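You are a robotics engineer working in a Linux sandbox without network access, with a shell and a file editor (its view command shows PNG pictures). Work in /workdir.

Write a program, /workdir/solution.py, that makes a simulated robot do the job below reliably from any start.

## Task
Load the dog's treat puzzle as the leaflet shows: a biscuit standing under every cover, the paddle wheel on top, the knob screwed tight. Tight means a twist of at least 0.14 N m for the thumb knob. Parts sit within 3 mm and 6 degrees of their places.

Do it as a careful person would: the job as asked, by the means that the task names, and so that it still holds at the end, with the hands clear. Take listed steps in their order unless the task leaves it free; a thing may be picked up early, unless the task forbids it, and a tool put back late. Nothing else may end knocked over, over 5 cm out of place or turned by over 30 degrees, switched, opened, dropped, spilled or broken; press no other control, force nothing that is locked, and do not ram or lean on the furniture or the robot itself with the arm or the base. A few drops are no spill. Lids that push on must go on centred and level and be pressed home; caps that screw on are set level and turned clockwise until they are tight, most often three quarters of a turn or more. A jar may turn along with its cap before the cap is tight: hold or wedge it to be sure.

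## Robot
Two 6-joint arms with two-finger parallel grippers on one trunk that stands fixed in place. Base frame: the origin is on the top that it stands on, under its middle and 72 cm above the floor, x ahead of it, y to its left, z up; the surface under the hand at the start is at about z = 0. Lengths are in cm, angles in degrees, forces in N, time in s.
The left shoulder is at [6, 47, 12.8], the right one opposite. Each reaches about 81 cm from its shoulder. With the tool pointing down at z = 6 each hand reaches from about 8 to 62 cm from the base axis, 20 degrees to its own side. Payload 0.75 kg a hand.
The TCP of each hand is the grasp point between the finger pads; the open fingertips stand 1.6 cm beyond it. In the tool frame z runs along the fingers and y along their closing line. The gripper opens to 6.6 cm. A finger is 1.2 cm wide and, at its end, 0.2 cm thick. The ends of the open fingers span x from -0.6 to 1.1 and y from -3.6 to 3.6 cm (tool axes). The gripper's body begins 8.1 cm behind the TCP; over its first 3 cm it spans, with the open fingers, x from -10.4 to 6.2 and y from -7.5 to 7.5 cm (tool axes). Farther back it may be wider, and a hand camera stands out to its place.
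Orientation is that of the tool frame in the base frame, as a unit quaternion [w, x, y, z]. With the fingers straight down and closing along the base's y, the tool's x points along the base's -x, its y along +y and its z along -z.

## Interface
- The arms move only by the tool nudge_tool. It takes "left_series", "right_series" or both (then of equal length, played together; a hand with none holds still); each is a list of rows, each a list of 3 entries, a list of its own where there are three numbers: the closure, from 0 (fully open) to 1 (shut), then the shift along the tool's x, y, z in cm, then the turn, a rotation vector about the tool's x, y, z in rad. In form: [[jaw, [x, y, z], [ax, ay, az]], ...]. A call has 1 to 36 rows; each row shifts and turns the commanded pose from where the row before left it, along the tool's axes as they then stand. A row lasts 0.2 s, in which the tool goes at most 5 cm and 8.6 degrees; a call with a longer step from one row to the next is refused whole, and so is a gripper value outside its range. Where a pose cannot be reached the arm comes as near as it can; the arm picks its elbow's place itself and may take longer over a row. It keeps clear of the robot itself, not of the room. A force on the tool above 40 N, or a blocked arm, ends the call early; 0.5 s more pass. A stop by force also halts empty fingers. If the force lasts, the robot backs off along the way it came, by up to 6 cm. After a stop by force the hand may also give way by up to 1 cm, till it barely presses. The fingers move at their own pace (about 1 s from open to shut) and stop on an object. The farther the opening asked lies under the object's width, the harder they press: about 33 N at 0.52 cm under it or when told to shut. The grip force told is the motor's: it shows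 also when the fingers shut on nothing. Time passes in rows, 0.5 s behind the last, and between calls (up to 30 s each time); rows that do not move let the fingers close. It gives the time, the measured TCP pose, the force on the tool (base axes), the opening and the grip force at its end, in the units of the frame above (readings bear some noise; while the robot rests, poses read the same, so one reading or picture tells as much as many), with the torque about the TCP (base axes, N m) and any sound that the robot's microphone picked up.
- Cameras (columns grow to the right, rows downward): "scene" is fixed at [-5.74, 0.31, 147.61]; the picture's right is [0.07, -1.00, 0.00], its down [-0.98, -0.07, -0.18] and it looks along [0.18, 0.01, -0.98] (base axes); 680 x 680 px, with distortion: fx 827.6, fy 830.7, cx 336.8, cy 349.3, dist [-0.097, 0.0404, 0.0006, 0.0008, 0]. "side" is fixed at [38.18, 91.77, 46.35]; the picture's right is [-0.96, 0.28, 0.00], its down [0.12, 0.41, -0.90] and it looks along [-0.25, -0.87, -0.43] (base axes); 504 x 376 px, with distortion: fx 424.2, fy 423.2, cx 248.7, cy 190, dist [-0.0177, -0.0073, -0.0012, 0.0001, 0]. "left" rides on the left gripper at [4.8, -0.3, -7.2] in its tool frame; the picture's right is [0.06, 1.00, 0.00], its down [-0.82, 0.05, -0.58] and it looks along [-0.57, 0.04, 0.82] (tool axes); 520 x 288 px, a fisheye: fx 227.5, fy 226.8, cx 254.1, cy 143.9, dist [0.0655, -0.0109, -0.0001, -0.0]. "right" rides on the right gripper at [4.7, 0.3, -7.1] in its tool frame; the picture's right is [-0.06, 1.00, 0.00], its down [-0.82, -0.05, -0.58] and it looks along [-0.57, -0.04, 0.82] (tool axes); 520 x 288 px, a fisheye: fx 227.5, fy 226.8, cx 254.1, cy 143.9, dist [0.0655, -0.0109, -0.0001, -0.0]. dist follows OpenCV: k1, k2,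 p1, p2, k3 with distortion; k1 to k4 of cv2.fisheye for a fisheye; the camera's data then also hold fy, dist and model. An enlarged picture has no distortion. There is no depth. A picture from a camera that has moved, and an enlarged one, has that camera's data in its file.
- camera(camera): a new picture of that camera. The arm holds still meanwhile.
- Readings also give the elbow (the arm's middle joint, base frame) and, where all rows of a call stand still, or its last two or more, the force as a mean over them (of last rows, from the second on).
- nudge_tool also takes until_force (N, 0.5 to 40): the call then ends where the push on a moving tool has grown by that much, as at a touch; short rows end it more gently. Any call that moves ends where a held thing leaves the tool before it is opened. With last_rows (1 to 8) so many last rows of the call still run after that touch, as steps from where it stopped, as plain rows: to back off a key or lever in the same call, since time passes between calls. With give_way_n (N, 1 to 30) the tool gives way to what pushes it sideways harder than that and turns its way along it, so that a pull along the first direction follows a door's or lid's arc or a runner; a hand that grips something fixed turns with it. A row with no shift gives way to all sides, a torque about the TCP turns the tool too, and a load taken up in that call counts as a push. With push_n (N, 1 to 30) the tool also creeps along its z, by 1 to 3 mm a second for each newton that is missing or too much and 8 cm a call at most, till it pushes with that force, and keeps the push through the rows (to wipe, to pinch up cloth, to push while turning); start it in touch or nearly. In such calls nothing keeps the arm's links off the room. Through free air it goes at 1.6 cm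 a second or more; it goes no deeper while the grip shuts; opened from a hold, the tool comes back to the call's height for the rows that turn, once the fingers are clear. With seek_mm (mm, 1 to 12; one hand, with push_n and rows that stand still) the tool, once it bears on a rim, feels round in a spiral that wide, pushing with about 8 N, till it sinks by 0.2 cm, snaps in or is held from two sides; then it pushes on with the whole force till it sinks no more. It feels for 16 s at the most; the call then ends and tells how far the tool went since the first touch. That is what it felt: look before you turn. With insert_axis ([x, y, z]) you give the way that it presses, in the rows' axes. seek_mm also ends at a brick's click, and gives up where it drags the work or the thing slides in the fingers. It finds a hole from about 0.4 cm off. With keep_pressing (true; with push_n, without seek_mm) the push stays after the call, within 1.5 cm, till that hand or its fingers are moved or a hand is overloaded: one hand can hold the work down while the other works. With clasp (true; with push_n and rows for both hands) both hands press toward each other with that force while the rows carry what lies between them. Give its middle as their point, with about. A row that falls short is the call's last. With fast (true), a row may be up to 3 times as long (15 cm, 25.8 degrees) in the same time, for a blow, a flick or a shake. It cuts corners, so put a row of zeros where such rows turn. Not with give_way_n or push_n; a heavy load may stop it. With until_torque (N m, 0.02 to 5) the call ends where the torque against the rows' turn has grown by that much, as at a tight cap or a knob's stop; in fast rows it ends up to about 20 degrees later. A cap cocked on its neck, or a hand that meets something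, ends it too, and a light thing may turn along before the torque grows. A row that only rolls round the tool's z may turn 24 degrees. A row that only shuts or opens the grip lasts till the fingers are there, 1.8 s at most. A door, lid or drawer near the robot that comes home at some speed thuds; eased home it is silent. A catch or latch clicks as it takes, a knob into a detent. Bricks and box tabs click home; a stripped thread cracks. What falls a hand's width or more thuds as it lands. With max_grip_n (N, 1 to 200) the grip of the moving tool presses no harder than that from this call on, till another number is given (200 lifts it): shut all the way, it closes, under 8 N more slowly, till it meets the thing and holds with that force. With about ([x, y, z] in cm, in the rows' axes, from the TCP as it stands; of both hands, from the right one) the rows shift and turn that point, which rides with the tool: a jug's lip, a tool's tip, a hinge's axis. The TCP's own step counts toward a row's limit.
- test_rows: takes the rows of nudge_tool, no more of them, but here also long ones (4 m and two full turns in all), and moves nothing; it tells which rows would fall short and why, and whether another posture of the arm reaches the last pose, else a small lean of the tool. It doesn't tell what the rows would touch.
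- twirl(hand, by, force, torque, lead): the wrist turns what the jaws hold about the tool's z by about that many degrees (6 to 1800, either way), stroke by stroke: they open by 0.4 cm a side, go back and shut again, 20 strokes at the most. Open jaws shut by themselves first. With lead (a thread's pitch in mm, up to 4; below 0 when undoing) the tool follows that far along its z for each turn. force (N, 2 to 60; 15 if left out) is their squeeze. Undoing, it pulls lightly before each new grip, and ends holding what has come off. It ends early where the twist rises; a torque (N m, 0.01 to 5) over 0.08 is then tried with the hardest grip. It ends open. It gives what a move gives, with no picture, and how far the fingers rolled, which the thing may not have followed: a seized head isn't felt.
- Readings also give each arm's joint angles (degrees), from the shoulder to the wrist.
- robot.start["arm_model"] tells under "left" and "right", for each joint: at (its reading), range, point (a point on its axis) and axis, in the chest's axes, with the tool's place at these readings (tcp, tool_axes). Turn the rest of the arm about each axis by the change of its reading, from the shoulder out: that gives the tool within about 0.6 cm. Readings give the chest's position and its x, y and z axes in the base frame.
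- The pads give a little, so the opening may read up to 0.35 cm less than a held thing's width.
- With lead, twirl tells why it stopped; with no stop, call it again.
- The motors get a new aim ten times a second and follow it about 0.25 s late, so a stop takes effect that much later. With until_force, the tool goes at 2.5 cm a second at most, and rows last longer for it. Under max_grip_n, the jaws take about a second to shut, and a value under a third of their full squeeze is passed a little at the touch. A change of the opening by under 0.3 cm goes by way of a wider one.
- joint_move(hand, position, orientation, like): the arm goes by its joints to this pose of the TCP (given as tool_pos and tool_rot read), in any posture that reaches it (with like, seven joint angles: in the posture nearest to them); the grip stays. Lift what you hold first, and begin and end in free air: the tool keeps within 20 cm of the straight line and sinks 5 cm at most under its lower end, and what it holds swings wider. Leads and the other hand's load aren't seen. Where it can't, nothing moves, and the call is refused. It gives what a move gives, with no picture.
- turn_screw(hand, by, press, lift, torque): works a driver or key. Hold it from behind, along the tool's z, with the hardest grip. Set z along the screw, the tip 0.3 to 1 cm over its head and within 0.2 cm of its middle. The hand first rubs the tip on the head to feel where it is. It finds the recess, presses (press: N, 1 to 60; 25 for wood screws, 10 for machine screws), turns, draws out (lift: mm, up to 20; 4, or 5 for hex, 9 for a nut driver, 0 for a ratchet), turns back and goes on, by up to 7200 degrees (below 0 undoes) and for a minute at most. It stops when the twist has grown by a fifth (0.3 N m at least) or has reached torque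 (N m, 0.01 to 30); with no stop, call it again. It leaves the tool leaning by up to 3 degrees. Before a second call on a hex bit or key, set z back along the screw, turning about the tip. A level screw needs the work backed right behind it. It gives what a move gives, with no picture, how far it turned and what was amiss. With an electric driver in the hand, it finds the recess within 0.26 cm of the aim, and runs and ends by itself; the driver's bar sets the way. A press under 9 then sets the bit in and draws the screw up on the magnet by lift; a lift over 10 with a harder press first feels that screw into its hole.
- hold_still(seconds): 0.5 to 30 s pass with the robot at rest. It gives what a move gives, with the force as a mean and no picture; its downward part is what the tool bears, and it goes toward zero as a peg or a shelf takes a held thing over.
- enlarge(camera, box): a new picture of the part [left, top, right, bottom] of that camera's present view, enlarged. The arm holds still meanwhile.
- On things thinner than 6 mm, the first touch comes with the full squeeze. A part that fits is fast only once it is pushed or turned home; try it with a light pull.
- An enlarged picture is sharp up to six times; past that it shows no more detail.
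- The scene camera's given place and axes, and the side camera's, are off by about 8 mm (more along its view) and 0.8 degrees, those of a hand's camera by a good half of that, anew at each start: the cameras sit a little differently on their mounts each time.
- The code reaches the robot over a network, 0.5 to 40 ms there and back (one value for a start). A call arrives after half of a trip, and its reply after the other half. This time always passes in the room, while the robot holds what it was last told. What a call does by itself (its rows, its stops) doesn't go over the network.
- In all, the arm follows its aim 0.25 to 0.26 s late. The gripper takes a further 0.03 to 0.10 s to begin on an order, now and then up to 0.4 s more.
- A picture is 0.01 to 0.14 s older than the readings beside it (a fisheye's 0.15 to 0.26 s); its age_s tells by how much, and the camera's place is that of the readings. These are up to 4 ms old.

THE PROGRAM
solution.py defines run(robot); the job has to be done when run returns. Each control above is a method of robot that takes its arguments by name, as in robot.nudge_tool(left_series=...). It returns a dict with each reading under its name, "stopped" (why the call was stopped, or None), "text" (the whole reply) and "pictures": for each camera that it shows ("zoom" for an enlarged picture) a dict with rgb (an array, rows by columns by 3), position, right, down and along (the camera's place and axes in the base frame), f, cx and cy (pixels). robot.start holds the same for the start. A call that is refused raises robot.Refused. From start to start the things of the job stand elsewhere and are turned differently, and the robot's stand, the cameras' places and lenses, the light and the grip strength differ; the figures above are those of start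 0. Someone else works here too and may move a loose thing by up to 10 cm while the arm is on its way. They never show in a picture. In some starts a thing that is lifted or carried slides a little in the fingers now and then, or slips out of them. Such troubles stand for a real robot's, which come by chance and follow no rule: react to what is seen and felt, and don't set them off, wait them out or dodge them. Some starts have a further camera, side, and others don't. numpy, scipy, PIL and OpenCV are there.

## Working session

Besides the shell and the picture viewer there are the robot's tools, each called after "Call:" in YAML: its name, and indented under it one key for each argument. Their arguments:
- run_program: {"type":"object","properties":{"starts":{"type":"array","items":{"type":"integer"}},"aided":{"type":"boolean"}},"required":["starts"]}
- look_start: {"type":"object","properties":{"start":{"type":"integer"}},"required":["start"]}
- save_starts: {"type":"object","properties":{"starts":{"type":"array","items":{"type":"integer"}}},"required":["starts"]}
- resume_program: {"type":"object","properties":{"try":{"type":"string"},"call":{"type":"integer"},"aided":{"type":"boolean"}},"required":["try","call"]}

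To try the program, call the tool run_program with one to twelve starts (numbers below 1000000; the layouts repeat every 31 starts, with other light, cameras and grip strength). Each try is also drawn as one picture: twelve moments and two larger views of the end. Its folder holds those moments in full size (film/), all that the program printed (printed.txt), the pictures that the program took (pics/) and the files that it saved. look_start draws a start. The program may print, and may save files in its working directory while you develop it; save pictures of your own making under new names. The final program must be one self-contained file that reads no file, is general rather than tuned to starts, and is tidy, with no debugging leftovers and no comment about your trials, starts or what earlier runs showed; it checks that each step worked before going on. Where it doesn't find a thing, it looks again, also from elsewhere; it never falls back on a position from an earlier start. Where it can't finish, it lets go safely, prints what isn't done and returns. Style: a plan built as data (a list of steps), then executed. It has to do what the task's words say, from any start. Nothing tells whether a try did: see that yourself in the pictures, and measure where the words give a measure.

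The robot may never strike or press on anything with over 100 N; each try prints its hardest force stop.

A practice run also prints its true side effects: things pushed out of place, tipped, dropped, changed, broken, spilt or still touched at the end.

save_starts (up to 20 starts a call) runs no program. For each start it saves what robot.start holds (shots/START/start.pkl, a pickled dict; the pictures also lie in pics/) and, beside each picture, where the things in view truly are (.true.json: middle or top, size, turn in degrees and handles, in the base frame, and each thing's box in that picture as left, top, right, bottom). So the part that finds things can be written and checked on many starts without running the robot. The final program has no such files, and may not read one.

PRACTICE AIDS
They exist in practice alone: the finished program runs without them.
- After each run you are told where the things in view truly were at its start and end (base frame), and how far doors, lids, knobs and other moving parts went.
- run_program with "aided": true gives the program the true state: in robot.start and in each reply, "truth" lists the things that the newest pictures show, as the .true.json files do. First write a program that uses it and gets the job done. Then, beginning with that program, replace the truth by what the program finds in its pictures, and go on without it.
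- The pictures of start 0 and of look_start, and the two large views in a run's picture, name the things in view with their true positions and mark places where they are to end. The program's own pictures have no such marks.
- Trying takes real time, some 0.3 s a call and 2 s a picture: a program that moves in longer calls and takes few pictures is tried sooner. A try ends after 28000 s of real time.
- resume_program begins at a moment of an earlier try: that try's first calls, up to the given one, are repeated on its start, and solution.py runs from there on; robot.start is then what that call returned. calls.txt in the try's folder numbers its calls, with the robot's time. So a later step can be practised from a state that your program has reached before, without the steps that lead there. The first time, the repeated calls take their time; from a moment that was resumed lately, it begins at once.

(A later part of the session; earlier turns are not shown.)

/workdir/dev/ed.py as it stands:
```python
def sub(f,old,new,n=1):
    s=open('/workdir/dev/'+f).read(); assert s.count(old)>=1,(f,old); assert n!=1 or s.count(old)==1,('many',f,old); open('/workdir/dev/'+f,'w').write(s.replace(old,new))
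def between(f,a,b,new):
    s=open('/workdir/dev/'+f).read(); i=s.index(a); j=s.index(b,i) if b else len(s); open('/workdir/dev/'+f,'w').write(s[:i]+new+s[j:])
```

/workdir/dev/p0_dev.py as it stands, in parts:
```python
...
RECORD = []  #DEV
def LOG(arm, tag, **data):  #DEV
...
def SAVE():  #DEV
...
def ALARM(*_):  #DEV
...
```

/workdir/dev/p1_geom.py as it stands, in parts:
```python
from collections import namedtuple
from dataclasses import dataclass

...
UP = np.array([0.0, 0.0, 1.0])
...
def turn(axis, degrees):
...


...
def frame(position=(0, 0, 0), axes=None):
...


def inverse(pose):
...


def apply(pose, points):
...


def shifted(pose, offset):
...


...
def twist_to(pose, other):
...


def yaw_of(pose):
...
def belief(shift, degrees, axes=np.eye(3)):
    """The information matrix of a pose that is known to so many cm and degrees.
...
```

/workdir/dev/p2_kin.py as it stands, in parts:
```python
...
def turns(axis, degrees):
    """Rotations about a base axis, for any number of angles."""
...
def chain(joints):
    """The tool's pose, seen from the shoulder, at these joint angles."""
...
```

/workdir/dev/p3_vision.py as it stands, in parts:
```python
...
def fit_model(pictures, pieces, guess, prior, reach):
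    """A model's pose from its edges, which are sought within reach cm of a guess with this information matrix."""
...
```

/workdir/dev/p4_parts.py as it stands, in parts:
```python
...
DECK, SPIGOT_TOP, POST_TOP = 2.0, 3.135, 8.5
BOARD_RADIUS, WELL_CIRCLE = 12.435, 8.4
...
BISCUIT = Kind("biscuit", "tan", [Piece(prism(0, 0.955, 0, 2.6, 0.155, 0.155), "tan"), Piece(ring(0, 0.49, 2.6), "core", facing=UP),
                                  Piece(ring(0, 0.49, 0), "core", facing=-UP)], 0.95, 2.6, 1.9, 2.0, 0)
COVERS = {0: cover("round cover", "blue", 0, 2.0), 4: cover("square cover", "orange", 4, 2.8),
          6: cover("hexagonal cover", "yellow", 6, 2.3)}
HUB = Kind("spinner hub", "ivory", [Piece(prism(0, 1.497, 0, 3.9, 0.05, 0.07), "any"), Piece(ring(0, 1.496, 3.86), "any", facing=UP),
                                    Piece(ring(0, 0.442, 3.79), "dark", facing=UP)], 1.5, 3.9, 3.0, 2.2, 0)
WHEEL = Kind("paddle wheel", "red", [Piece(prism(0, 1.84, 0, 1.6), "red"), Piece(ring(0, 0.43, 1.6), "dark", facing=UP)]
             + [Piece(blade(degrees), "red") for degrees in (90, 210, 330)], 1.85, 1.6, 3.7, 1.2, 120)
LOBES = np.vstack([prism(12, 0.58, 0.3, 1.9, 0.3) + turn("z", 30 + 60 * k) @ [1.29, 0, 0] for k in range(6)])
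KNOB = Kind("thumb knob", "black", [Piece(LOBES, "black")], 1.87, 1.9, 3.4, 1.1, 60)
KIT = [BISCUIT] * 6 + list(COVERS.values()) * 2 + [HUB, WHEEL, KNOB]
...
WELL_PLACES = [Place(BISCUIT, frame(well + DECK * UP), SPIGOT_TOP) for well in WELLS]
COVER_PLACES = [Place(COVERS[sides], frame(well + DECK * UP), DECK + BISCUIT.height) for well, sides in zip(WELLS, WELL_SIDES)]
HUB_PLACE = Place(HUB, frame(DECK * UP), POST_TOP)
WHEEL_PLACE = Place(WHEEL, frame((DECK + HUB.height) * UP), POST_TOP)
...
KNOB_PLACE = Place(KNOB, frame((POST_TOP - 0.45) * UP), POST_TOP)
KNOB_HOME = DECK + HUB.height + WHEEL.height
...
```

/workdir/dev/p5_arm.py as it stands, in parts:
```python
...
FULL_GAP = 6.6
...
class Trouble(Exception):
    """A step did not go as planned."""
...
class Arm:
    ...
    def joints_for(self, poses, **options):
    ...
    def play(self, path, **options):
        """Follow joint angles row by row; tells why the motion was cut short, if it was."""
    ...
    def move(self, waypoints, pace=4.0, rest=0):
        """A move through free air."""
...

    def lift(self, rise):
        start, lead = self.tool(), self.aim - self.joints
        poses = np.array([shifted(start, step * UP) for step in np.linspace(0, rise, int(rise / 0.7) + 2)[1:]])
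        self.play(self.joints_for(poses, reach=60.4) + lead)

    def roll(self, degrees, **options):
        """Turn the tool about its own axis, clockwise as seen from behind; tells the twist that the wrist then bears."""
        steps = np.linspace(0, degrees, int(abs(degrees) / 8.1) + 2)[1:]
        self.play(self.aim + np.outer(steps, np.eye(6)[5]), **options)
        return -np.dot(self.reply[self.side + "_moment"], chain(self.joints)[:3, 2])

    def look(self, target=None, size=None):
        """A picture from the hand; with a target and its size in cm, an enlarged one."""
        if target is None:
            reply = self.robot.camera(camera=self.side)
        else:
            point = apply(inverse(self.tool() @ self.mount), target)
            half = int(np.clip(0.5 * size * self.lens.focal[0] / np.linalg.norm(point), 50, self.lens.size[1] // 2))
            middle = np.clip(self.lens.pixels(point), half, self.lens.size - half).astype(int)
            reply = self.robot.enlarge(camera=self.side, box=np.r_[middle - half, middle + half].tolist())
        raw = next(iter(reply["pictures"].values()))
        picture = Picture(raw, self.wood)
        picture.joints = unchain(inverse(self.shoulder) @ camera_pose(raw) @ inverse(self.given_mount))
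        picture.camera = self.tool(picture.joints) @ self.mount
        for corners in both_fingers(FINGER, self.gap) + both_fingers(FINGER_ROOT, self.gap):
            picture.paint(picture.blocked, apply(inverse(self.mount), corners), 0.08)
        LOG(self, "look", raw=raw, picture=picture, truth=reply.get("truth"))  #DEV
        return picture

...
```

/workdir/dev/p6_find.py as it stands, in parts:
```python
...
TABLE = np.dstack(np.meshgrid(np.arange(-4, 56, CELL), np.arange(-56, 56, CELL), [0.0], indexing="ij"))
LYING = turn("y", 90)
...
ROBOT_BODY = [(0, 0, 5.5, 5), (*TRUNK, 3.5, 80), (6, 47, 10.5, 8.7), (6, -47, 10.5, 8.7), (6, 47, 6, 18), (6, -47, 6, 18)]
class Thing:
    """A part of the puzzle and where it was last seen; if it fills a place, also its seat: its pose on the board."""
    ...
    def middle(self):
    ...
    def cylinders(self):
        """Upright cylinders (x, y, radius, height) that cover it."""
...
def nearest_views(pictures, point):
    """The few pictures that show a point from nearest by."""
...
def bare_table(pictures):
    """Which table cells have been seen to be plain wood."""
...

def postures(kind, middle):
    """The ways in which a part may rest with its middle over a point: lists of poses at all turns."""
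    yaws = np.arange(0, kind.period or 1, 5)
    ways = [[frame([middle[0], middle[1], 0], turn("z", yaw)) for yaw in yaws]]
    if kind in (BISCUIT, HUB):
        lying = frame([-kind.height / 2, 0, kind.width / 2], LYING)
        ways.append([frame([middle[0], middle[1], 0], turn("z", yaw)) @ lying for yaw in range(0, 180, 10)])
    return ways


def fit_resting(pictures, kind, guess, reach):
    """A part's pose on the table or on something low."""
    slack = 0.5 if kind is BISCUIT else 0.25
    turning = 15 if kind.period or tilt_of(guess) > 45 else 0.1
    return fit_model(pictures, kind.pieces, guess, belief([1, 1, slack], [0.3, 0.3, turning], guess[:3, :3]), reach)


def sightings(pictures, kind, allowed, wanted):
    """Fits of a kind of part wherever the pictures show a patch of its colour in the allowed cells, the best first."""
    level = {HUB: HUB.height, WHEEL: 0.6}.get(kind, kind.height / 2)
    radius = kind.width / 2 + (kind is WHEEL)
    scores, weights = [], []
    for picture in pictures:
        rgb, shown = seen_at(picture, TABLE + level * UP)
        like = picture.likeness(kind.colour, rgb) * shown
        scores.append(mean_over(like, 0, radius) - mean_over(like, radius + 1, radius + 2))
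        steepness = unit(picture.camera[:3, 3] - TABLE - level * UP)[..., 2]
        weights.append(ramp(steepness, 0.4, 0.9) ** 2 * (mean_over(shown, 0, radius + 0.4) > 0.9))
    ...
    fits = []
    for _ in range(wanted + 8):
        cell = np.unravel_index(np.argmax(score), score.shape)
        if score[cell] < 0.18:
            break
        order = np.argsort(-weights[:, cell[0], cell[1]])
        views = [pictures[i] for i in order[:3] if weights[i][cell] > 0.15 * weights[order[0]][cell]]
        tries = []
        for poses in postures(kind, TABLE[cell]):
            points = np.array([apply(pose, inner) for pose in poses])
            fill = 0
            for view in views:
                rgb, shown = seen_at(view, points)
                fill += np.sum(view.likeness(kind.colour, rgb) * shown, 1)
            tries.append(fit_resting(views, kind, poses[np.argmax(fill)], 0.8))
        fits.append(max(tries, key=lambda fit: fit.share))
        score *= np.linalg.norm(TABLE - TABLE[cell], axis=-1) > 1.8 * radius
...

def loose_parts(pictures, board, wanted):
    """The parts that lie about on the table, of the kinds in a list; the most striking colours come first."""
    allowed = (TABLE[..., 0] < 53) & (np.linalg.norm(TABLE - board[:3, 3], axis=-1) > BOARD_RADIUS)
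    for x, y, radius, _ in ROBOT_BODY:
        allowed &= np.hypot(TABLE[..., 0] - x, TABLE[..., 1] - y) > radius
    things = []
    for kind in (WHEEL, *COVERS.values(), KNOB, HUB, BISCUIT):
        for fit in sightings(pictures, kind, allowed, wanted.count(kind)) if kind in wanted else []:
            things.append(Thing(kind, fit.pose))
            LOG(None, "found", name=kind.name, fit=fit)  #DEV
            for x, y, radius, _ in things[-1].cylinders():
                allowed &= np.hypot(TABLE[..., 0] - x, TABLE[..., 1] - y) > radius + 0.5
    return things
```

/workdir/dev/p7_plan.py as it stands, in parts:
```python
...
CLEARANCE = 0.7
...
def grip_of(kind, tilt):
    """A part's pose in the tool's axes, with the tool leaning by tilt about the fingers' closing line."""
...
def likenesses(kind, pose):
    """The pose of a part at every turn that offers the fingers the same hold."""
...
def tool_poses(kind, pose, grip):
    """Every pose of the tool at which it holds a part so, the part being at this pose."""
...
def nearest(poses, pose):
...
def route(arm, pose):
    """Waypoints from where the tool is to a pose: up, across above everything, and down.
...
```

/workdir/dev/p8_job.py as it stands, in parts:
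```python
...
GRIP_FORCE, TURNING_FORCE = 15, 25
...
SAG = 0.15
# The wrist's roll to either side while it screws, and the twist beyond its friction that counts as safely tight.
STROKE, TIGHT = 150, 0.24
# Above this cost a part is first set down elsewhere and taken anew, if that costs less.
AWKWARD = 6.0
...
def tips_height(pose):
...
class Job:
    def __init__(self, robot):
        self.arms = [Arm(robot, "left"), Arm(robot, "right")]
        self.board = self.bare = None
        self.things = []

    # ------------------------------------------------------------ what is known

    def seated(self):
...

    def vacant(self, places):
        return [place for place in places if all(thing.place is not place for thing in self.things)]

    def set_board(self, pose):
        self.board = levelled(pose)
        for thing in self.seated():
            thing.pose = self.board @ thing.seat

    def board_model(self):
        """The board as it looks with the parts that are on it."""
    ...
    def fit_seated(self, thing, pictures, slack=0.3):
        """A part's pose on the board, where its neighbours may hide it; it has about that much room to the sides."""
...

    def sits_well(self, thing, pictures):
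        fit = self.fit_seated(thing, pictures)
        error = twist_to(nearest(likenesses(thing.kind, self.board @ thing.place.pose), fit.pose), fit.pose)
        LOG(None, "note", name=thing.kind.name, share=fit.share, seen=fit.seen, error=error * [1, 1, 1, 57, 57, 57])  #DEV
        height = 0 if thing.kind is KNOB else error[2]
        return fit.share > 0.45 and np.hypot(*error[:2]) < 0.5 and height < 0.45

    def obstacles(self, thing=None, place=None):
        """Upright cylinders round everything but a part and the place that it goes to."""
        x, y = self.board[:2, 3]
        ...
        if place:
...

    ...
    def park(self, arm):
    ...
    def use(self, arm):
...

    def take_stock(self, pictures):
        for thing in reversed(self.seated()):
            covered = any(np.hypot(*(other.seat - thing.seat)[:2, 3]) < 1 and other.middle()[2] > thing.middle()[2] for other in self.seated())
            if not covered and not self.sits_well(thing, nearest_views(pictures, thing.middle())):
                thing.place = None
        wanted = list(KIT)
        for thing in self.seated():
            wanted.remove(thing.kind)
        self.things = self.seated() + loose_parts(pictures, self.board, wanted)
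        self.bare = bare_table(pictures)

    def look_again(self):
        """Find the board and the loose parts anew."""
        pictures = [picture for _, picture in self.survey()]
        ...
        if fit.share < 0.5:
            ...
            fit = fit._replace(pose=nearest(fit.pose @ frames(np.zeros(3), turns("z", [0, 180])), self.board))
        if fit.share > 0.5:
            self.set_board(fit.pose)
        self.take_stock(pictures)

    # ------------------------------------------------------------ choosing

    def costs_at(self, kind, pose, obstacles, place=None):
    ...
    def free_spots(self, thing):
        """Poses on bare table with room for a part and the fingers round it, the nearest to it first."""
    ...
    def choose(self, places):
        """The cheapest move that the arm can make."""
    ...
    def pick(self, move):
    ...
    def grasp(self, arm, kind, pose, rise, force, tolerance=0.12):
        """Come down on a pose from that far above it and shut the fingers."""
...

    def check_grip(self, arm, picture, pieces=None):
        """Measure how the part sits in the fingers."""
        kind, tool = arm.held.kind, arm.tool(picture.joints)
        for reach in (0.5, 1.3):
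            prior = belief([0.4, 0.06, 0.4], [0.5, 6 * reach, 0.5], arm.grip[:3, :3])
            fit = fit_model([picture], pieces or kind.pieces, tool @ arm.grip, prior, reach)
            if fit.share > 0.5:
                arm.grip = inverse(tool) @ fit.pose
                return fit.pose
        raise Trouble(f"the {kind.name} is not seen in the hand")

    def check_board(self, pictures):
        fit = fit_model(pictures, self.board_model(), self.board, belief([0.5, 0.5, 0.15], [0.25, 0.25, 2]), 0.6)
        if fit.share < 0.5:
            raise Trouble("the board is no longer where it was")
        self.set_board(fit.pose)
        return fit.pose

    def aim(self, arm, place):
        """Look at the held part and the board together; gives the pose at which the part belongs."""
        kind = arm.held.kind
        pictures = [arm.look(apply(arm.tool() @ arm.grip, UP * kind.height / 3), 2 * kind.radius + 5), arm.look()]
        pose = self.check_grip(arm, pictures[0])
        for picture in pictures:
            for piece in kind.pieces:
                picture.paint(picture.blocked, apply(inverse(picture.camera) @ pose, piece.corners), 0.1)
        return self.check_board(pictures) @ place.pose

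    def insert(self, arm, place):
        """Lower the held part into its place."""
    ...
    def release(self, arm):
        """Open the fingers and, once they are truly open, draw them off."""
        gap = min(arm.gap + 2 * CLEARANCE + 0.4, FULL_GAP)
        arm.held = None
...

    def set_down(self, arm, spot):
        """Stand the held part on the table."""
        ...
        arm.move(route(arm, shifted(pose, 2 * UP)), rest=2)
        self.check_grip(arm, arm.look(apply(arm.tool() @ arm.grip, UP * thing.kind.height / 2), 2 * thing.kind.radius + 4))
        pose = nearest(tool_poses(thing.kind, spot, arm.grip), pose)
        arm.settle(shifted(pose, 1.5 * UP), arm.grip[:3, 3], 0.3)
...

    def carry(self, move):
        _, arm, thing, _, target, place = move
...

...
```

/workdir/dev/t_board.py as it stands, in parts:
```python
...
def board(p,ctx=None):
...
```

View /workdir/m.png

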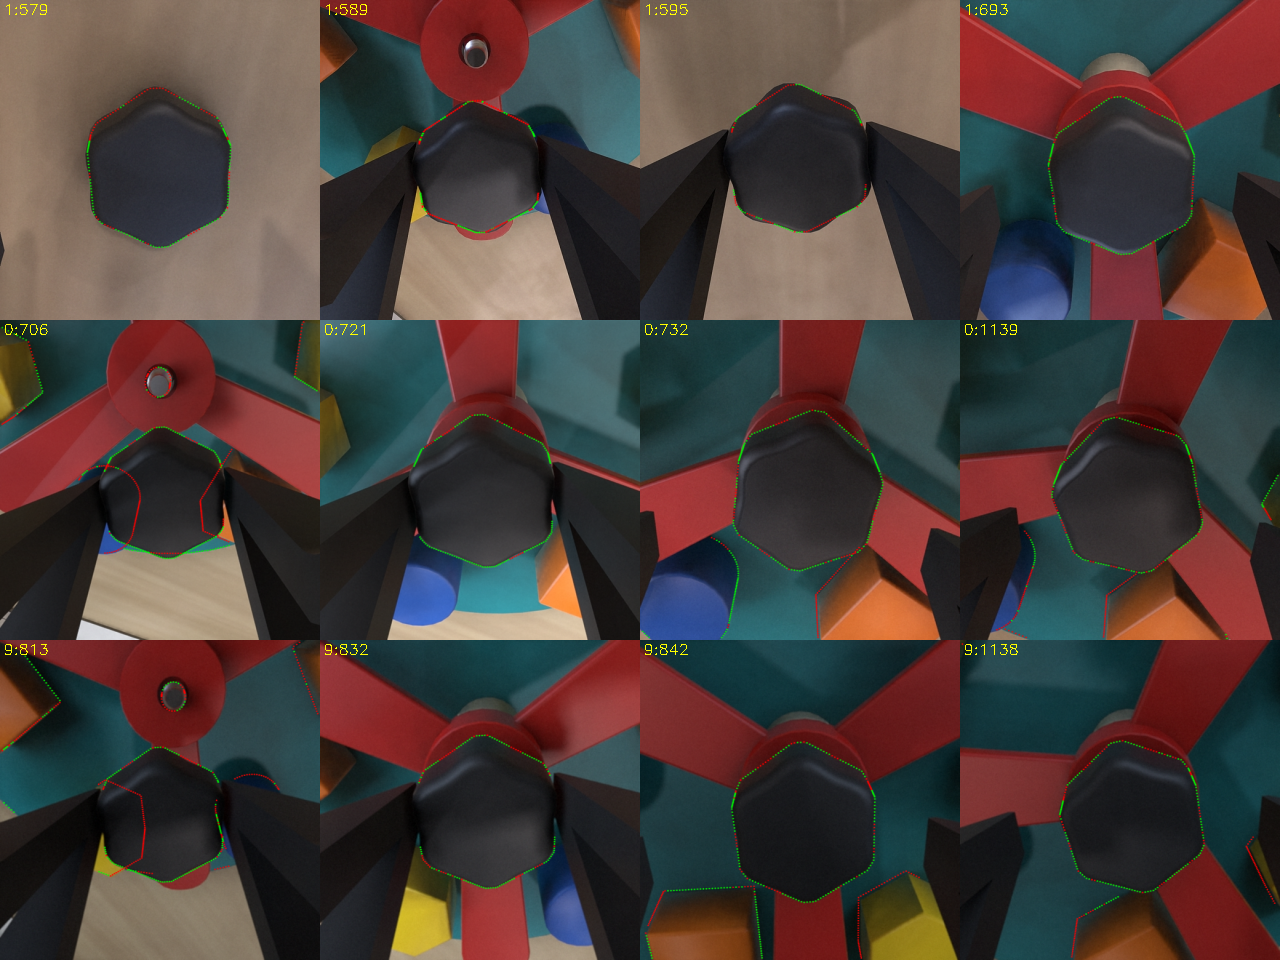

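```bash
cd /workdir/dev; cat > /tmp/e2.py <<'EOF'
import sys; sys.path.insert(0,'/workdir/dev')
from ed import *
sub('p4_parts.py','1.87, 1.9, 3.4, 1.1, 60)','1.87, 1.9, 3.65, 1.1, 60)')
between('p5_arm.py','    def lift(','    def look(','''    def lift(self, rise):
        """Go straight up; shoulder and elbow are led through their play at once, so that the hand does not swerve."""
        start, lead = self.tool(), self.aim - self.joints
        poses = np.array([shifted(start, step * UP) for step in np.linspace(0, rise, int(rise / 0.7) + 2)[1:]])
        path = self.joints_for(poses, reach=60.4)
        self.play(path + lead - (path[0] < self.joints) * [0, 0.9, 1.0, 0, 0, 0])

    def roll(self, degrees):
        """Turn the tool about its own axis, clockwise as seen from behind; tells the twist that the wrist then bears."""
        steps = np.linspace(0, degrees, int(abs(degrees) / 6.1) + 2)[1:]
        stopped = self.play(self.aim + np.outer(steps, np.eye(6)[5]))
        if stopped:
            raise Trouble(f"the {self.side} wrist's turn was cut short ({stopped})")
        return -np.dot(self.reply[self.side + "_moment"], chain(self.joints)[:3, 2])

''')
# loose parts on the deck too
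between('p6_find.py','def postures(','def fit_resting(','''def postures(kind, foot):
    """The ways in which a part may rest with its middle over a point: lists of poses at all turns."""
    yaws = np.arange(0, kind.period or 1, 5)
    ways = [[frame(foot, turn("z", yaw)) for yaw in yaws]]
    if kind in (BISCUIT, HUB):
        lying = frame([-kind.height / 2, 0, kind.width / 2], LYING)
        ways.append([frame(foot, turn("z", yaw)) @ lying for yaw in range(0, 180, 10)])
    return ways


''')
sub('p6_find.py','def sightings(pictures, kind, allowed, wanted):','def sightings(pictures, kind, ground, allowed, wanted):')
sub('p6_find.py','level = {HUB: HUB.height, WHEEL: 0.6}','level = ground + {HUB: HUB.height, WHEEL: 0.6}')
sub('p6_find.py','for poses in postures(kind, TABLE[cell]):','for poses in postures(kind, TABLE[cell] + ground * UP):')
between('p6_find.py','def loose_parts(',None,'''def without(cells, cylinders, margin=0.0):
    for x, y, radius, _ in cylinders:
        cells = cells & (np.hypot(TABLE[..., 0] - x, TABLE[..., 1] - y) > radius + margin)
    return cells


def loose_parts(pictures, board, seated):
    """The rest of the kit, on the table or else on the board's deck; the most striking colours come first."""
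    on_board = np.linalg.norm(TABLE - board[:3, 3], axis=-1) < BOARD_RADIUS
    free = without(TABLE[..., 0] < 53, ROBOT_BODY + [cylinder for thing in seated for cylinder in thing.cylinders()], 0.3)
    things = []
    for ground, area in ((0, ~on_board), (DECK, on_board)):
        for kind in (WHEEL, *COVERS.values(), KNOB, HUB, BISCUIT):
            wanted = KIT.count(kind) - sum(thing.kind is kind for thing in seated + things)
            for fit in sightings(pictures, kind, ground, free & area, wanted) if wanted else []:
                things.append(Thing(kind, fit.pose))
                LOG(None, "found", name=kind.name, fit=fit)  #DEV
                free = without(free, things[-1].cylinders(), 0.5)
    return things
''')
# ---- job
sub('p8_job.py','''# The wrist's roll to either side while it screws, and the twist beyond its friction that counts as safely tight.
STROKE, TIGHT = 150, 0.24
''','''# The wrist's roll to either side while it screws, and the twist (N m) beyond its friction that counts as safely tight.
STROKE, TIGHT = 150, 0.27
''')
sub('p8_job.py','''        self.board = self.bare = None
        self.things = []
''','''        self.board = self.bare = None
        self.things = []
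        self.twists = []
        self.upset = self.tight = self.checked = False
''')
between('p8_job.py','    def vacant(','    def set_board(','''    def vacant(self, places):
        return [place for place in places if all(thing.place is not place for thing in self.things)]

    def uncovered(self):
        """The seated parts that have nothing on top of them."""
        return [thing for thing in self.seated() if not any(
            np.hypot(*(other.seat - thing.seat)[:2, 3]) < 1 and other.middle()[2] > thing.middle()[2] for other in self.seated())]

''')
between('p8_job.py','    def sits_well(','    def obstacles(','''    def sits_well(self, thing, pictures):
        fit = self.fit_seated(thing, pictures)
        error = twist_to(nearest(likenesses(thing.kind, self.board @ thing.place.pose), fit.pose), fit.pose)
        LOG(None, "note", name=thing.kind.name, share=fit.share, seen=fit.seen, error=error * [1, 1, 1, 57, 57, 57])  #DEV
        return fit.share > 0.45 and np.hypot(*error[:2]) < 0.5 and error[2] < 0.45 + 0.35 * (thing.kind is KNOB)

''')
between('p8_job.py','    def take_stock(','    def look_again(','''    def take_stock(self, pictures):
        """Strike off the seated parts that are no longer in their places, and find all the loose ones."""
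        sound = []
        for _ in range(3):
            for thing in self.uncovered():
                if thing in sound or self.sits_well(thing, nearest_views(pictures, thing.middle())):
                    sound.append(thing)
                else:
                    thing.place = None
        self.things = self.seated() + loose_parts(pictures, self.board, self.seated())
        self.bare = bare_table(pictures)

''')
sub('p8_job.py','''        if fit.share > 0.5:
            self.set_board(fit.pose)
        self.take_stock(pictures)
''','''        if fit.share > 0.5:
            self.set_board(fit.pose)
        self.take_stock(pictures)
        self.upset = False
''')
between('p8_job.py','    def check_grip(','    def aim(','''    def check_grip(self, arm, picture, pieces=None):
        """Measure how the part sits in the fingers; those with a round body may have turned in them."""
        kind, tool = arm.held.kind, arm.tool(picture.joints)
        turning = np.diag(np.radians([0, 0, 0, 0, 0, 10 * (kind in (WHEEL, KNOB))]) ** 2)
        for reach in (0.5, 1.3):
            spread = np.linalg.inv(belief([0.4, 0.06, 0.4], [0.5, 6 * reach, 0.5], arm.grip[:3, :3])) + turning
            fit = fit_model([picture], pieces or kind.pieces, tool @ arm.grip, np.linalg.inv(spread), reach)
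            if fit.share > 0.5:
                arm.grip = inverse(tool) @ fit.pose
                return fit.pose
        raise Trouble(f"the {kind.name} is not seen in the hand")

    def check_board(self, pictures):
        fit = fit_model(pictures, self.board_model(), self.board, belief([0.5, 0.5, 0.15], [0.25, 0.25, 2]), 0.6)
        if fit.share < 0.5:
            raise Trouble("the board is no longer where it was")
        self.set_board(fit.pose)
        return fit.pose

    def close_views(self, arm, thing):
        """An enlarged picture of a seated part and a wide one, with the camera's pose taken from the board."""
        pictures = [arm.look(thing.middle(), 2 * thing.kind.radius + 4), arm.look()]
        seen = self.check_board(pictures)
        for picture in pictures:
            picture.camera = self.board @ inverse(seen) @ picture.camera
        return pictures

''')
sub('p8_job.py','gap = min(arm.gap + 2 * CLEARANCE + 0.4, FULL_GAP)','gap = min(arm.gap + 2 * CLEARANCE + 0.8, FULL_GAP)')
sub('p8_job.py','''        self.check_grip(arm, arm.look(apply(arm.tool() @ arm.grip, UP * thing.kind.height / 2), 2 * thing.kind.radius + 4))
        pose = nearest(tool_poses(thing.kind, spot''','''        with suppress(Trouble):
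            self.check_grip(arm, arm.look(apply(arm.tool() @ arm.grip, UP * thing.kind.height / 2), 2 * thing.kind.radius + 4))
        pose = nearest(tool_poses(thing.kind, spot''')
sub('p1_geom.py','from dataclasses','from contextlib import suppress\nfrom dataclasses')
between('p8_job.py','    def carry(',None,'''    def bring(self, places):
        """Bring one part to a fitting place among these, or to a spot from which it will get there."""
        _, arm, thing, _, target, place = move = self.choose(self.vacant(places))
        self.pick(move)
        if place is None:
            return self.set_down(arm, target)
        self.insert(arm, place)
        thing.place, thing.seat = place, frame(place.pose[:3, 3], turn("z", yaw_of(inverse(self.board) @ arm.tool() @ arm.grip)))
        self.set_board(self.board)
        self.checked = False
        if place is KNOB_PLACE:
            self.tight = False
            self.wind(arm, thing)
        self.release(arm)
        if not self.sits_well(thing, self.close_views(arm, thing)):
            raise Trouble(f"the {thing.kind.name} does not sit in its place")

    def clear_hands(self):
        """Set down what is still held, and open the hands."""
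        for arm in self.arms:
            if arm.held and not arm.held.place and arm.gap > 0.5 * arm.held.kind.width:
                self.set_down(arm, self.free_spots(arm.held)[0])
            elif arm.jaw > 0.9:
                self.release(arm)
            arm.held, arm.jaw = None, 0.0

    # ------------------------------------------------------------ screwing

    def check_knob(self, arm, knob):
        """Measure the knob's turn and height on the post."""
        fit = self.fit_seated(knob, self.close_views(arm, knob)[:1], slack=0.06)
        if fit.share < 0.4:
            raise Trouble("the knob is not seen on the post")
        knob.seat = frame(fit.pose[2, 3] * UP, turn("z", yaw_of(fit.pose) - yaw_of(self.board)))
        self.set_board(self.board)
        LOG(None, "note", knob=fit.pose[:3, 3], share=fit.share, yaw=yaw_of(fit.pose), board=yaw_of(self.board))  #DEV

    def wind(self, arm, knob):
        """Turn the gripped knob as far as the wrist goes, gently where it resists; tells whether it became tight.

        Most readings are of the knob running free, so their median is the wrist's own friction."""
        start, twist, step = arm.tool(), 0.0, 4
        for _ in range(100):
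            if twist > TIGHT or arm.joints[5] > STROKE:
                break
            self.twists.append(arm.roll(step))
            twist = self.twists[-1] - np.clip(np.median(self.twists), 0.1, 0.22)
            step = 12 if twist < 0.08 and step == 12 else 3 if twist > 0.04 else 12
            LOG(arm, "note", twist=twist, raw=self.twists[-1], q=arm.joints[5], lag=arm.aim[5] - arm.joints[5], z=arm.tool()[2, 3], g=arm.gap)  #DEV
        knob.seat = knob.seat @ frame(axes=turn("z", yaw_of(arm.tool()) - yaw_of(start)))
        self.set_board(self.board)
        return twist > TIGHT

    def tighten(self):
        """Take the knob with the wrist wound back and turn it, stroke after stroke, till it is tight and down on the wheel."""
        knob = next(thing for thing in self.seated() if thing.kind is KNOB)
        grip = grip_of(KNOB, 0)
        arm = self.arms[np.argmin(self.costs_at(KNOB, knob.pose, self.obstacles(knob, KNOB_PLACE))[:, 0])]
        self.use(arm)
        for _ in range(9):
            poses = tool_poses(KNOB, knob.pose, grip)
            pose = poses[np.argmin(np.abs(arm.joints_for(poses)[:, 5] + STROKE - 25))]
            arm.move(route(arm, shifted(pose, 3.2 * UP)), rest=2)
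            self.check_knob(arm, knob)
            pose = nearest(tool_poses(KNOB, knob.pose, grip), pose)
            self.grasp(arm, KNOB, shifted(pose, UP * max(0, KNOB_HOME + 0.6 - tips_height(pose))), 2.2, TURNING_FORCE, 0.07)
            tight = self.wind(arm, knob)
            self.release(arm)
            if tight:
                self.check_knob(arm, knob)
                self.tight = knob.seat[2, 3] < KNOB_HOME + 0.5
                break
        if not self.tight:
            raise Trouble("the knob does not draw down tight")

    def check_all(self):
        self.look_again()
        self.checked = True

    def withdraw(self):
        self.clear_hands()
        for arm in self.arms:
            self.park(arm)


Step = namedtuple("Step", "name act done")


def filling(name, places):
    return Step(name, lambda job: job.bring(places), lambda job: not job.vacant(places))


PLAN = [
    Step("find the board and the parts", Job.get_ready, lambda job: job.bare is not None),
    filling("stand a biscuit in every well", WELL_PLACES),
    filling("put a cover over every biscuit", COVER_PLACES),
    filling("slide the hub onto the post", [HUB_PLACE]),
    filling("put the paddle wheel on top", [WHEEL_PLACE]),
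    filling("set the knob on the post", [KNOB_PLACE]),
    Step("screw the knob tight", Job.tighten, lambda job: job.tight),
    Step("check the whole puzzle", Job.check_all, lambda job: job.checked),
]
MOST_ACTS, MOST_SETBACKS = 70, 7


def run(robot):
    """Work on the first step of the plan that is not done, so that whatever comes undone is done anew."""
    signal.signal(signal.SIGALRM, ALARM); signal.alarm(2400); RECORD.append(dict(tag="start", truth=robot.start.get("truth"))); LOG.fits = True  #DEV
    try:  #DEV
        work(robot)  #DEV
    finally:  #DEV
        SAVE()  #DEV
def work(robot):  #DEV
    job = Job(robot)
    setbacks = 0
    for _ in range(MOST_ACTS):
        pending = [step for step in PLAN if not step.done(job)]
        if not pending or setbacks > MOST_SETBACKS:
            break
        try:
            if job.upset and job.bare is not None:
                job.clear_hands()
                job.look_again()
            else:
                seated = len(job.seated())
                pending[0].act(job)
                setbacks *= len(job.seated()) == seated
        except Trouble as trouble:
            print(f"Setback at '{pending[0].name}': {trouble}")
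            LOG(None, "trouble", text=str(trouble))  #DEV
            job.upset = job.bare is not None
            setbacks += 1
    try:
        job.withdraw()
    except Trouble as trouble:
        print(f"The hands are not clear: {trouble}")
    pending = [step.name for step in PLAN if not step.done(job)]
    print("Not done: " + "; ".join(pending) if pending else "The puzzle is loaded.")
''')
sub('p8_job.py','if job.upset and job.bare is not None:','if job.upset:')
EOF
python3 /tmp/e2.py && ./build.sh
```

```text
(no output)
```

Call:
run_program:
  starts: [2,4,6,7,8,10]
  aided: true

```text
start 2: the program ran to its end; ended at 850 s after 650 calls; force stops 0; side effects: none; picture: runs/016_start2/film.png
truly, at the start (base frame, cm): treat puzzle board middle [27.0, 2.3, 4.2], turned -90.0 degrees; dog biscuit middle [11.1, 4.7, 1.3], turned 141.0 degrees; round cover middle [19.5, -46.9, 1.8], turned -23.0 degrees; dog biscuit middle [14.7, 15.6, 0.9], turned -174.0 degrees; square cover middle [5.3, -12.7, 1.8], turned 40.0 degrees; dog biscuit middle [2.2, 10.3, 1.3], turned 27.0 degrees; hexagonal cover middle [22.4, -24.6, 1.8], turned 165.0 degrees; dog biscuit middle [26.0, 42.9, 1.3], turned 73.0 degrees; round cover middle [13.9, -15.1, 1.8], turned -141.0 degrees; dog biscuit middle [19.9, 18.7, 2.0], turned 128.0 degrees; square cover middle [40.8, -16.0, 1.8], turned -25.0 degrees; dog biscuit middle [43.6, 10.2, 1.3], turned -88.0 degrees; hexagonal cover middle [21.3, -36.0, 1.8], turned 104.0 degrees; spinner hub middle [26.9, -42.1, 2.0], turned 102.0 degrees; paddle wheel middle [36.7, 29.7, 0.8], turned 98.0 degrees; thumb knob middle [31.6, -25.6, 1.0], turned 38.0 degrees
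truly, at the end (base frame, cm): treat puzzle board middle [27.0, 2.3, 4.2], turned -90.0 degrees; dog biscuit middle [26.9, -6.0, 3.3], turned 126.0 degrees; round cover middle [27.0, 10.7, 3.8], turned -100.0 degrees; dog biscuit middle [27.0, 10.8, 3.3], turned 45.0 degrees; square cover middle [19.8, 6.6, 3.8], turned 90.0 degrees; dog biscuit middle [34.4, -1.9, 3.3], turned 26.0 degrees; hexagonal cover middle [19.7, -1.9, 3.8], turned 150.0 degrees; dog biscuit middle [19.8, 6.5, 3.3], turned 13.0 degrees; round cover middle [27.0, -6.1, 3.8], turned -156.0 degrees; dog biscuit middle [19.7, -1.8, 3.3], turned 113.0 degrees; square cover middle [34.3, -1.9, 3.8], turned 0.0 degrees; dog biscuit middle [34.4, 6.6, 3.3], turned 1.0 degrees; hexagonal cover middle [34.2, 6.5, 3.8], turned 30.0 degrees; spinner hub middle [27.0, 2.3, 4.0], turned 145.0 degrees; paddle wheel middle [24.9, 2.3, 6.7], turned 90.0 degrees; thumb knob middle [27.0, 2.3, 8.5], turned -117.0 degrees
The puzzle is loaded.

start 4: the program did not end by itself; ended at 1202 s after 901 calls; force stops 0; side effects: none; picture: runs/016_start4/film.png
truly, at the start (base frame, cm): treat puzzle board middle [35.4, -5.2, 4.2], turned 1.0 degrees; dog biscuit middle [15.9, 35.0, 1.3], turned -123.0 degrees; round cover middle [36.4, -39.3, 1.8], turned 114.0 degrees; dog biscuit middle [9.8, -7.8, 1.3], turned 72.0 degrees; square cover middle [16.1, -24.6, 1.8], turned -141.0 degrees; dog biscuit middle [17.4, 4.8, 1.3], turned 44.0 degrees; hexagonal cover middle [22.0, -49.3, 1.8], turned -123.0 degrees; dog biscuit middle [7.5, 16.0, 1.3], turned -32.0 degrees; round cover middle [24.4, -35.8, 1.8], turned -14.0 degrees; dog biscuit middle [6.2, 9.4, 1.3], turned 6.0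 degrees; square cover middle [44.3, -33.2, 1.8], turned -11.0 degrees; dog biscuit middle [26.8, 23.9, 2.0], turned 178.0 degrees; hexagonal cover middle [34.8, -47.1, 1.8], turned 171.0 degrees; spinner hub middle [17.8, -14.4, 2.0], turned 115.0 degrees; paddle wheel middle [41.5, 20.3, 0.8], turned -91.0 degrees; thumb knob middle [13.1, -32.8, 1.0], turned 97.0 degrees
truly, at the end (base frame, cm): treat puzzle board middle [35.4, -5.4, 4.2], turned 1.0 degrees; dog biscuit middle [26.9, -5.7, 3.3], turned 120.0 degrees; round cover middle [27.0, -5.5, 3.8], turned 145.0 degrees; dog biscuit middle [39.7, -12.5, 3.3], turned 29.0 degrees; square cover middle [31.3, -12.7, 3.8], turned -88.0 degrees; dog biscuit middle [31.3, -12.7, 3.3], turned 31.0 degrees; hexagonal cover middle [39.8, -12.5, 3.8], turned -59.0 degrees; dog biscuit middle [31.0, 1.8, 3.3], turned 53.0 degrees; round cover middle [43.8, -5.2, 3.8], turned 107.0 degrees; dog biscuit middle [43.7, -5.0, 3.3], turned 149.0 degrees; square cover middle [39.3, 2.1, 3.8], turned 91.0 degrees; dog biscuit middle [39.4, 2.1, 3.3], turned 166.0 degrees; hexagonal cover middle [31.1, 1.8, 3.8], turned -118.0 degrees; spinner hub middle [35.4, -5.3, 4.0], turned 52.0 degrees; paddle wheel middle [36.5, -3.6, 6.7], turned -33.0 degrees; thumb knob middle [35.4, -5.3, 8.5], turned 115.0 degrees
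Setback at 'stand a biscuit in every well': the left arm's move was cut short (stopped in row 9 (left hand): the held thing left the tool; the commanded pose is now the measured one)
Setback at 'screw the knob tight': the knob does not draw down tight
Traceback (most recent call last):
  File "solution.py", line 1423, in run
    work(robot)  #DEV
    ~~~~^^^^^^^
  File "solution.py", line 1436, in work
    job.look_again()
    ~~~~~~~~~~~~~~^^
  File "solution.py", line 1122, in look_again
    pictures = [picture for _, picture in self.survey()]
                                          ~~~~~~~~~~~^^
  File "solution.py", line 1077, in survey
    views.append((arm, arm.look()))
                       ~~~~~~~~^^
  File "solution.py", line 639, in look
    LOG(self, "look", raw=raw, picture=picture, truth=reply.get("truth"))  #DEV
    ~~~^^^^^^^^^^^^^^^^^^^^^^^^^^^^^^^^^^^^^^^^^^^^^^^^^^^^^^^^^^^^^^^^^^
  File "solution.py", line 12, in LOG
    if arm is not None: data.update(side=arm.side, joints=arm.joints, tool=arm.tool(), gap=arm.gap, reply={k: v for k, v in arm.reply.items() if k != "pictures"})  #DEV
                                                                           ~~~~~~~~^^
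  File "solution.py", line 502, in tool
    return self.base @ chain((self.joints if joints is None else joints) + self.errors[:6]) @ self.flange
                       ~~~~~^^^^^^^^^^^^^^^^^^^^^^^^^^^^^^^^^^^^^^^^^^^^^^^^^^^^^^^^^^^^^^^
  File "solution.py", line 141, in chain
    waist = turns("z", q[0])
  File "solution.py", line 125, in turns
    result = np.tile(np.eye(3), np.shape(angles) + (1, 1))
                     ~~~~~~^^^
  File "solution.py", line 17, in ALARM
    raise KeyboardInterrupt("alarm")  #DEV
    ^^^^^^^^^^^^^^^^^^^^^^^^^^^^^^^^
KeyboardInterrupt: alarm

start 6: the program ran to its end; ended at 991 s after 731 calls; force stops 0; side effects: none; picture: runs/016_start6/film.png
truly, at the start (base frame, cm): treat puzzle board middle [32.0, -2.7, 4.2], turned -90.0 degrees; dog biscuit middle [10.4, 1.1, 1.3], turned -166.0 degrees; round cover middle [18.4, -32.4, 1.8], turned 34.0 degrees; dog biscuit middle [20.8, 32.7, 2.0], turned 163.0 degrees; square cover middle [37.9, -30.4, 1.8], turned -155.0 degrees; dog biscuit middle [25.2, 14.9, 0.9], turned -179.0 degrees; hexagonal cover middle [14.2, -13.1, 1.8], turned -3.0 degrees; dog biscuit middle [11.9, 30.2, 1.3], turned 9.0 degrees; round cover middle [36.9, -39.4, 1.8], turned 105.0 degrees; dog biscuit middle [14.3, 7.9, 1.3], turned 95.0 degrees; square cover middle [29.5, -44.7, 1.8], turned 180.0 degrees; dog biscuit middle [49.7, 3.3, 1.3], turned 76.0 degrees; hexagonal cover middle [42.0, -22.1, 1.8], turned -17.0 degrees; spinner hub middle [7.5, -17.8, 2.0], turned -42.0 degrees; paddle wheel middle [41.2, 25.6, 0.8], turned 97.0 degrees; thumb knob middle [19.7, -48.2, 1.0], turned 161.0 degrees
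truly, at the end (base frame, cm): 
Setback at 'put a cover over every biscuit': the round cover does not sit in its place
The puzzle is loaded.

start 7: the program ran to its end; ended at 748 s after 523 calls; force stops 0; side effects: none; picture: runs/016_start7/film.png
truly, at the start (base frame, cm): treat puzzle board middle [31.0, -2.5, 4.2], turned -95.0 degrees; dog biscuit middle [20.8, 37.6, 1.3], turned 12.0 degrees; round cover middle [30.1, -24.1, 1.8], turned -61.0 degrees; dog biscuit middle [13.2, 15.0, 1.3], turned 136.0 degrees; square cover middle [40.8, -44.7, 1.8], turned 152.0 degrees; dog biscuit middle [33.1, 24.5, 0.9], turned 96.0 degrees; hexagonal cover middle [14.2, -31.4, 1.8], turned 169.0 degrees; dog biscuit middle [49.1, 9.2, 1.3], turned 146.0 degrees; round cover middle [24.6, -33.6, 1.8], turned -94.0 degrees; dog biscuit middle [48.2, -0.6, 1.3], turned 64.0 degrees; square cover middle [38.1, -25.4, 1.8], turned -169.0 degrees; dog biscuit middle [10.8, 4.5, 1.3], turned -53.0 degrees; hexagonal cover middle [31.3, -39.6, 1.8], turned 118.0 degrees; spinner hub middle [47.2, -23.9, 2.0], turned 179.0 degrees; paddle wheel middle [42.6, 24.2, 0.8], turned 91.0 degrees; thumb knob middle [13.4, -18.9, 1.0], turned 99.0 degrees
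truly, at the end (base frame, cm): treat puzzle board middle [31.0, -2.5, 4.2], turned -95.0 degrees; dog biscuit middle [31.7, 6.0, 3.3], turned -6.0 degrees; round cover middle [31.7, 6.0, 4.1], turned -50.0 degrees; dog biscuit middle [23.5, -6.0, 3.3], turned 146.0 degrees; square cover middle [24.0, 2.4, 3.8], turned 86.0 degrees; dog biscuit middle [24.2, 2.4, 3.3], turned -169.0 degrees; hexagonal cover middle [23.3, -6.1, 3.8], turned 145.0 degrees; dog biscuit middle [38.7, 1.0, 3.3], turned 171.0 degrees; round cover middle [30.2, -10.8, 3.8], turned -84.0 degrees; dog biscuit middle [30.3, -10.7, 3.3], turned -57.0 degrees; square cover middle [37.9, -7.3, 3.8], turned -95.0 degrees; dog biscuit middle [37.8, -7.2, 3.3], turned -87.0 degrees; hexagonal cover middle [38.6, 1.2, 3.8], turned 145.0 degrees; spinner hub middle [47.2, -23.9, 2.0], turned 179.0 degrees; paddle wheel middle [42.6, 24.2, 0.8], turned 91.0 degrees; thumb knob middle [13.4, -18.9, 1.0], turned 99.0 degrees
Setback at 'put a cover over every biscuit': the round cover does not sit in its place
Setback at 'slide the hub onto the post': no loose spinner hub was found
Setback at 'slide the hub onto the post': no loose spinner hub was found
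Setback at 'slide the hub onto the post': no loose spinner hub was found
Setback at 'slide the hub onto the post': the spinner hub is no longer where it was
Setback at 'slide the hub onto the post': the left arm's move was cut short (out of reach)
Setback at 'slide the hub onto the post': the left arm's move was cut short (out of reach)
Setback at 'slide the hub onto the post': the left arm's move was cut short (out of reach)
Setback at 'slide the hub onto the post': no loose spinner hub was found
Not done: slide the hub onto the post; put the paddle wheel on top; set the knob on the post; screw the knob tight; check the whole puzzle

start 8: the program ran to its end; ended at 925 s after 691 calls; force stops 0; side effects: none; picture: runs/016_start8/film.png
truly, at the start (base frame, cm): treat puzzle board middle [30.0, 1.1, 4.2], turned -92.0 degrees; dog biscuit middle [30.4, 27.2, 2.0], turned -149.0 degrees; round cover middle [34.0, -16.7, 1.8], turned -108.0 degrees; dog biscuit middle [17.9, 28.0, 0.9], turned -94.0 degrees; square cover middle [44.6, -26.8, 1.8], turned -74.0 degrees; dog biscuit middle [11.4, 15.4, 1.3], turned 126.0 degrees; hexagonal cover middle [17.0, -23.8, 1.8], turned -32.0 degrees; dog biscuit middle [11.3, 28.0, 1.3], turned 84.0 degrees; round cover middle [23.9, -17.3, 1.8], turned 91.0 degrees; dog biscuit middle [33.1, 42.2, 1.3], turned -73.0 degrees; square cover middle [38.0, -39.7, 1.8], turned 15.0 degrees; dog biscuit middle [13.5, 8.4, 1.3], turned 80.0 degrees; hexagonal cover middle [48.8, -1.1, 1.8], turned 169.0 degrees; spinner hub middle [26.1, -28.4, 2.0], turned -98.0 degrees; paddle wheel middle [41.9, 28.3, 0.8], turned 90.0 degrees; thumb knob middle [27.9, -41.9, 1.0], turned 111.0 degrees
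truly, at the end (base frame, cm): treat puzzle board middle [30.0, 1.1, 4.2], turned -92.0 degrees; dog biscuit middle [29.9, -7.4, 3.3], turned -166.0 degrees; round cover middle [29.6, -7.3, 3.8], turned -93.0 degrees; dog biscuit middle [22.9, 5.6, 3.3], turned -17.0 degrees; square cover middle [22.9, 5.6, 3.8], turned -93.0 degrees; dog biscuit middle [37.6, 4.8, 3.3], turned 154.0 degrees; hexagonal cover middle [22.6, -2.7, 3.8], turned -32.0 degrees; dog biscuit middle [30.5, 9.5, 3.3], turned 112.0 degrees; round cover middle [30.4, 9.5, 3.8], turned 72.0 degrees; dog biscuit middle [22.7, -2.8, 3.3], turned -119.0 degrees; square cover middle [37.1, -3.4, 3.8], turned 88.0 degrees; dog biscuit middle [37.0, -3.4, 3.3], turned 67.0 degrees; hexagonal cover middle [37.5, 5.0, 3.8], turned 149.0 degrees; spinner hub middle [30.0, 1.1, 4.0], turned -83.0 degrees; paddle wheel middle [32.1, 1.0, 6.7], turned -92.0 degrees; thumb knob middle [30.0, 1.1, 8.5], turned -47.0 degrees
Setback at 'put a cover over every biscuit': no loose square cover was found
The puzzle is loaded.

start 10: the program ran to its end; ended at 794 s after 611 calls; force stops 0; side effects: none; picture: runs/016_start10/film.png
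truly, at the start (base frame, cm): treat puzzle board middle [23.5, -1.7, 4.2], turned -179.0 degrees; dog biscuit middle [7.0, 11.4, 1.3], turned -15.0 degrees; round cover middle [24.7, -35.5, 1.8], turned 147.0 degrees; dog biscuit middle [40.5, -0.5, 1.3], turned -154.0 degrees; square cover middle [37.3, -26.8, 1.8], turned -177.0 degrees; dog biscuit middle [26.1, 20.3, 2.0], turned -123.0 degrees; hexagonal cover middle [12.2, -24.8, 1.8], turned 105.0 degrees; dog biscuit middle [14.2, 22.9, 1.3], turned 56.0 degrees; round cover middle [24.3, -27.0, 1.8], turned 166.0 degrees; dog biscuit middle [44.3, 9.9, 1.3], turned -25.0 degrees; square cover middle [45.8, -0.7, 1.8], turned 172.0 degrees; dog biscuit middle [11.6, 16.0, 1.3], turned 130.0 degrees; hexagonal cover middle [45.9, -27.5, 1.8], turned 15.0 degrees; spinner hub middle [44.0, -16.8, 2.0], turned 106.0 degrees; paddle wheel middle [41.8, 28.5, 0.8], turned -2.0 degrees; thumb knob middle [31.6, -46.4, 1.0], turned 134.0 degrees
truly, at the end (base frame, cm): treat puzzle board middle [23.4, -1.9, 4.2], turned -179.0 degrees; dog biscuit middle [19.3, -9.3, 3.3], turned 1.0 degrees; round cover middle [15.0, -2.1, 3.8], turned -166.0 degrees; dog biscuit middle [27.6, -9.0, 3.3], turned -138.0 degrees; square cover middle [19.2, -9.2, 3.8], turned -89.0 degrees; dog biscuit middle [31.7, -1.7, 3.3], turned -132.0 degrees; hexagonal cover middle [19.0, 5.2, 3.8], turned -179.0 degrees; dog biscuit middle [19.1, 5.2, 3.3], turned 58.0 degrees; round cover middle [31.7, -1.7, 3.8], turned -178.0 degrees; dog biscuit middle [15.1, -2.2, 3.3], turned 65.0 degrees; square cover middle [27.4, 5.4, 3.8], turned -88.0 degrees; dog biscuit middle [27.5, 5.3, 3.3], turned 146.0 degrees; hexagonal cover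 middle [27.7, -9.1, 3.8], turned -119.0 degrees; spinner hub middle [23.4, -2.0, 4.0], turned 16.0 degrees; paddle wheel middle [21.6, -0.9, 6.7], turned 61.0 degrees; thumb knob middle [23.4, -1.9, 8.5], turned 101.0 degrees
The puzzle is loaded.
```

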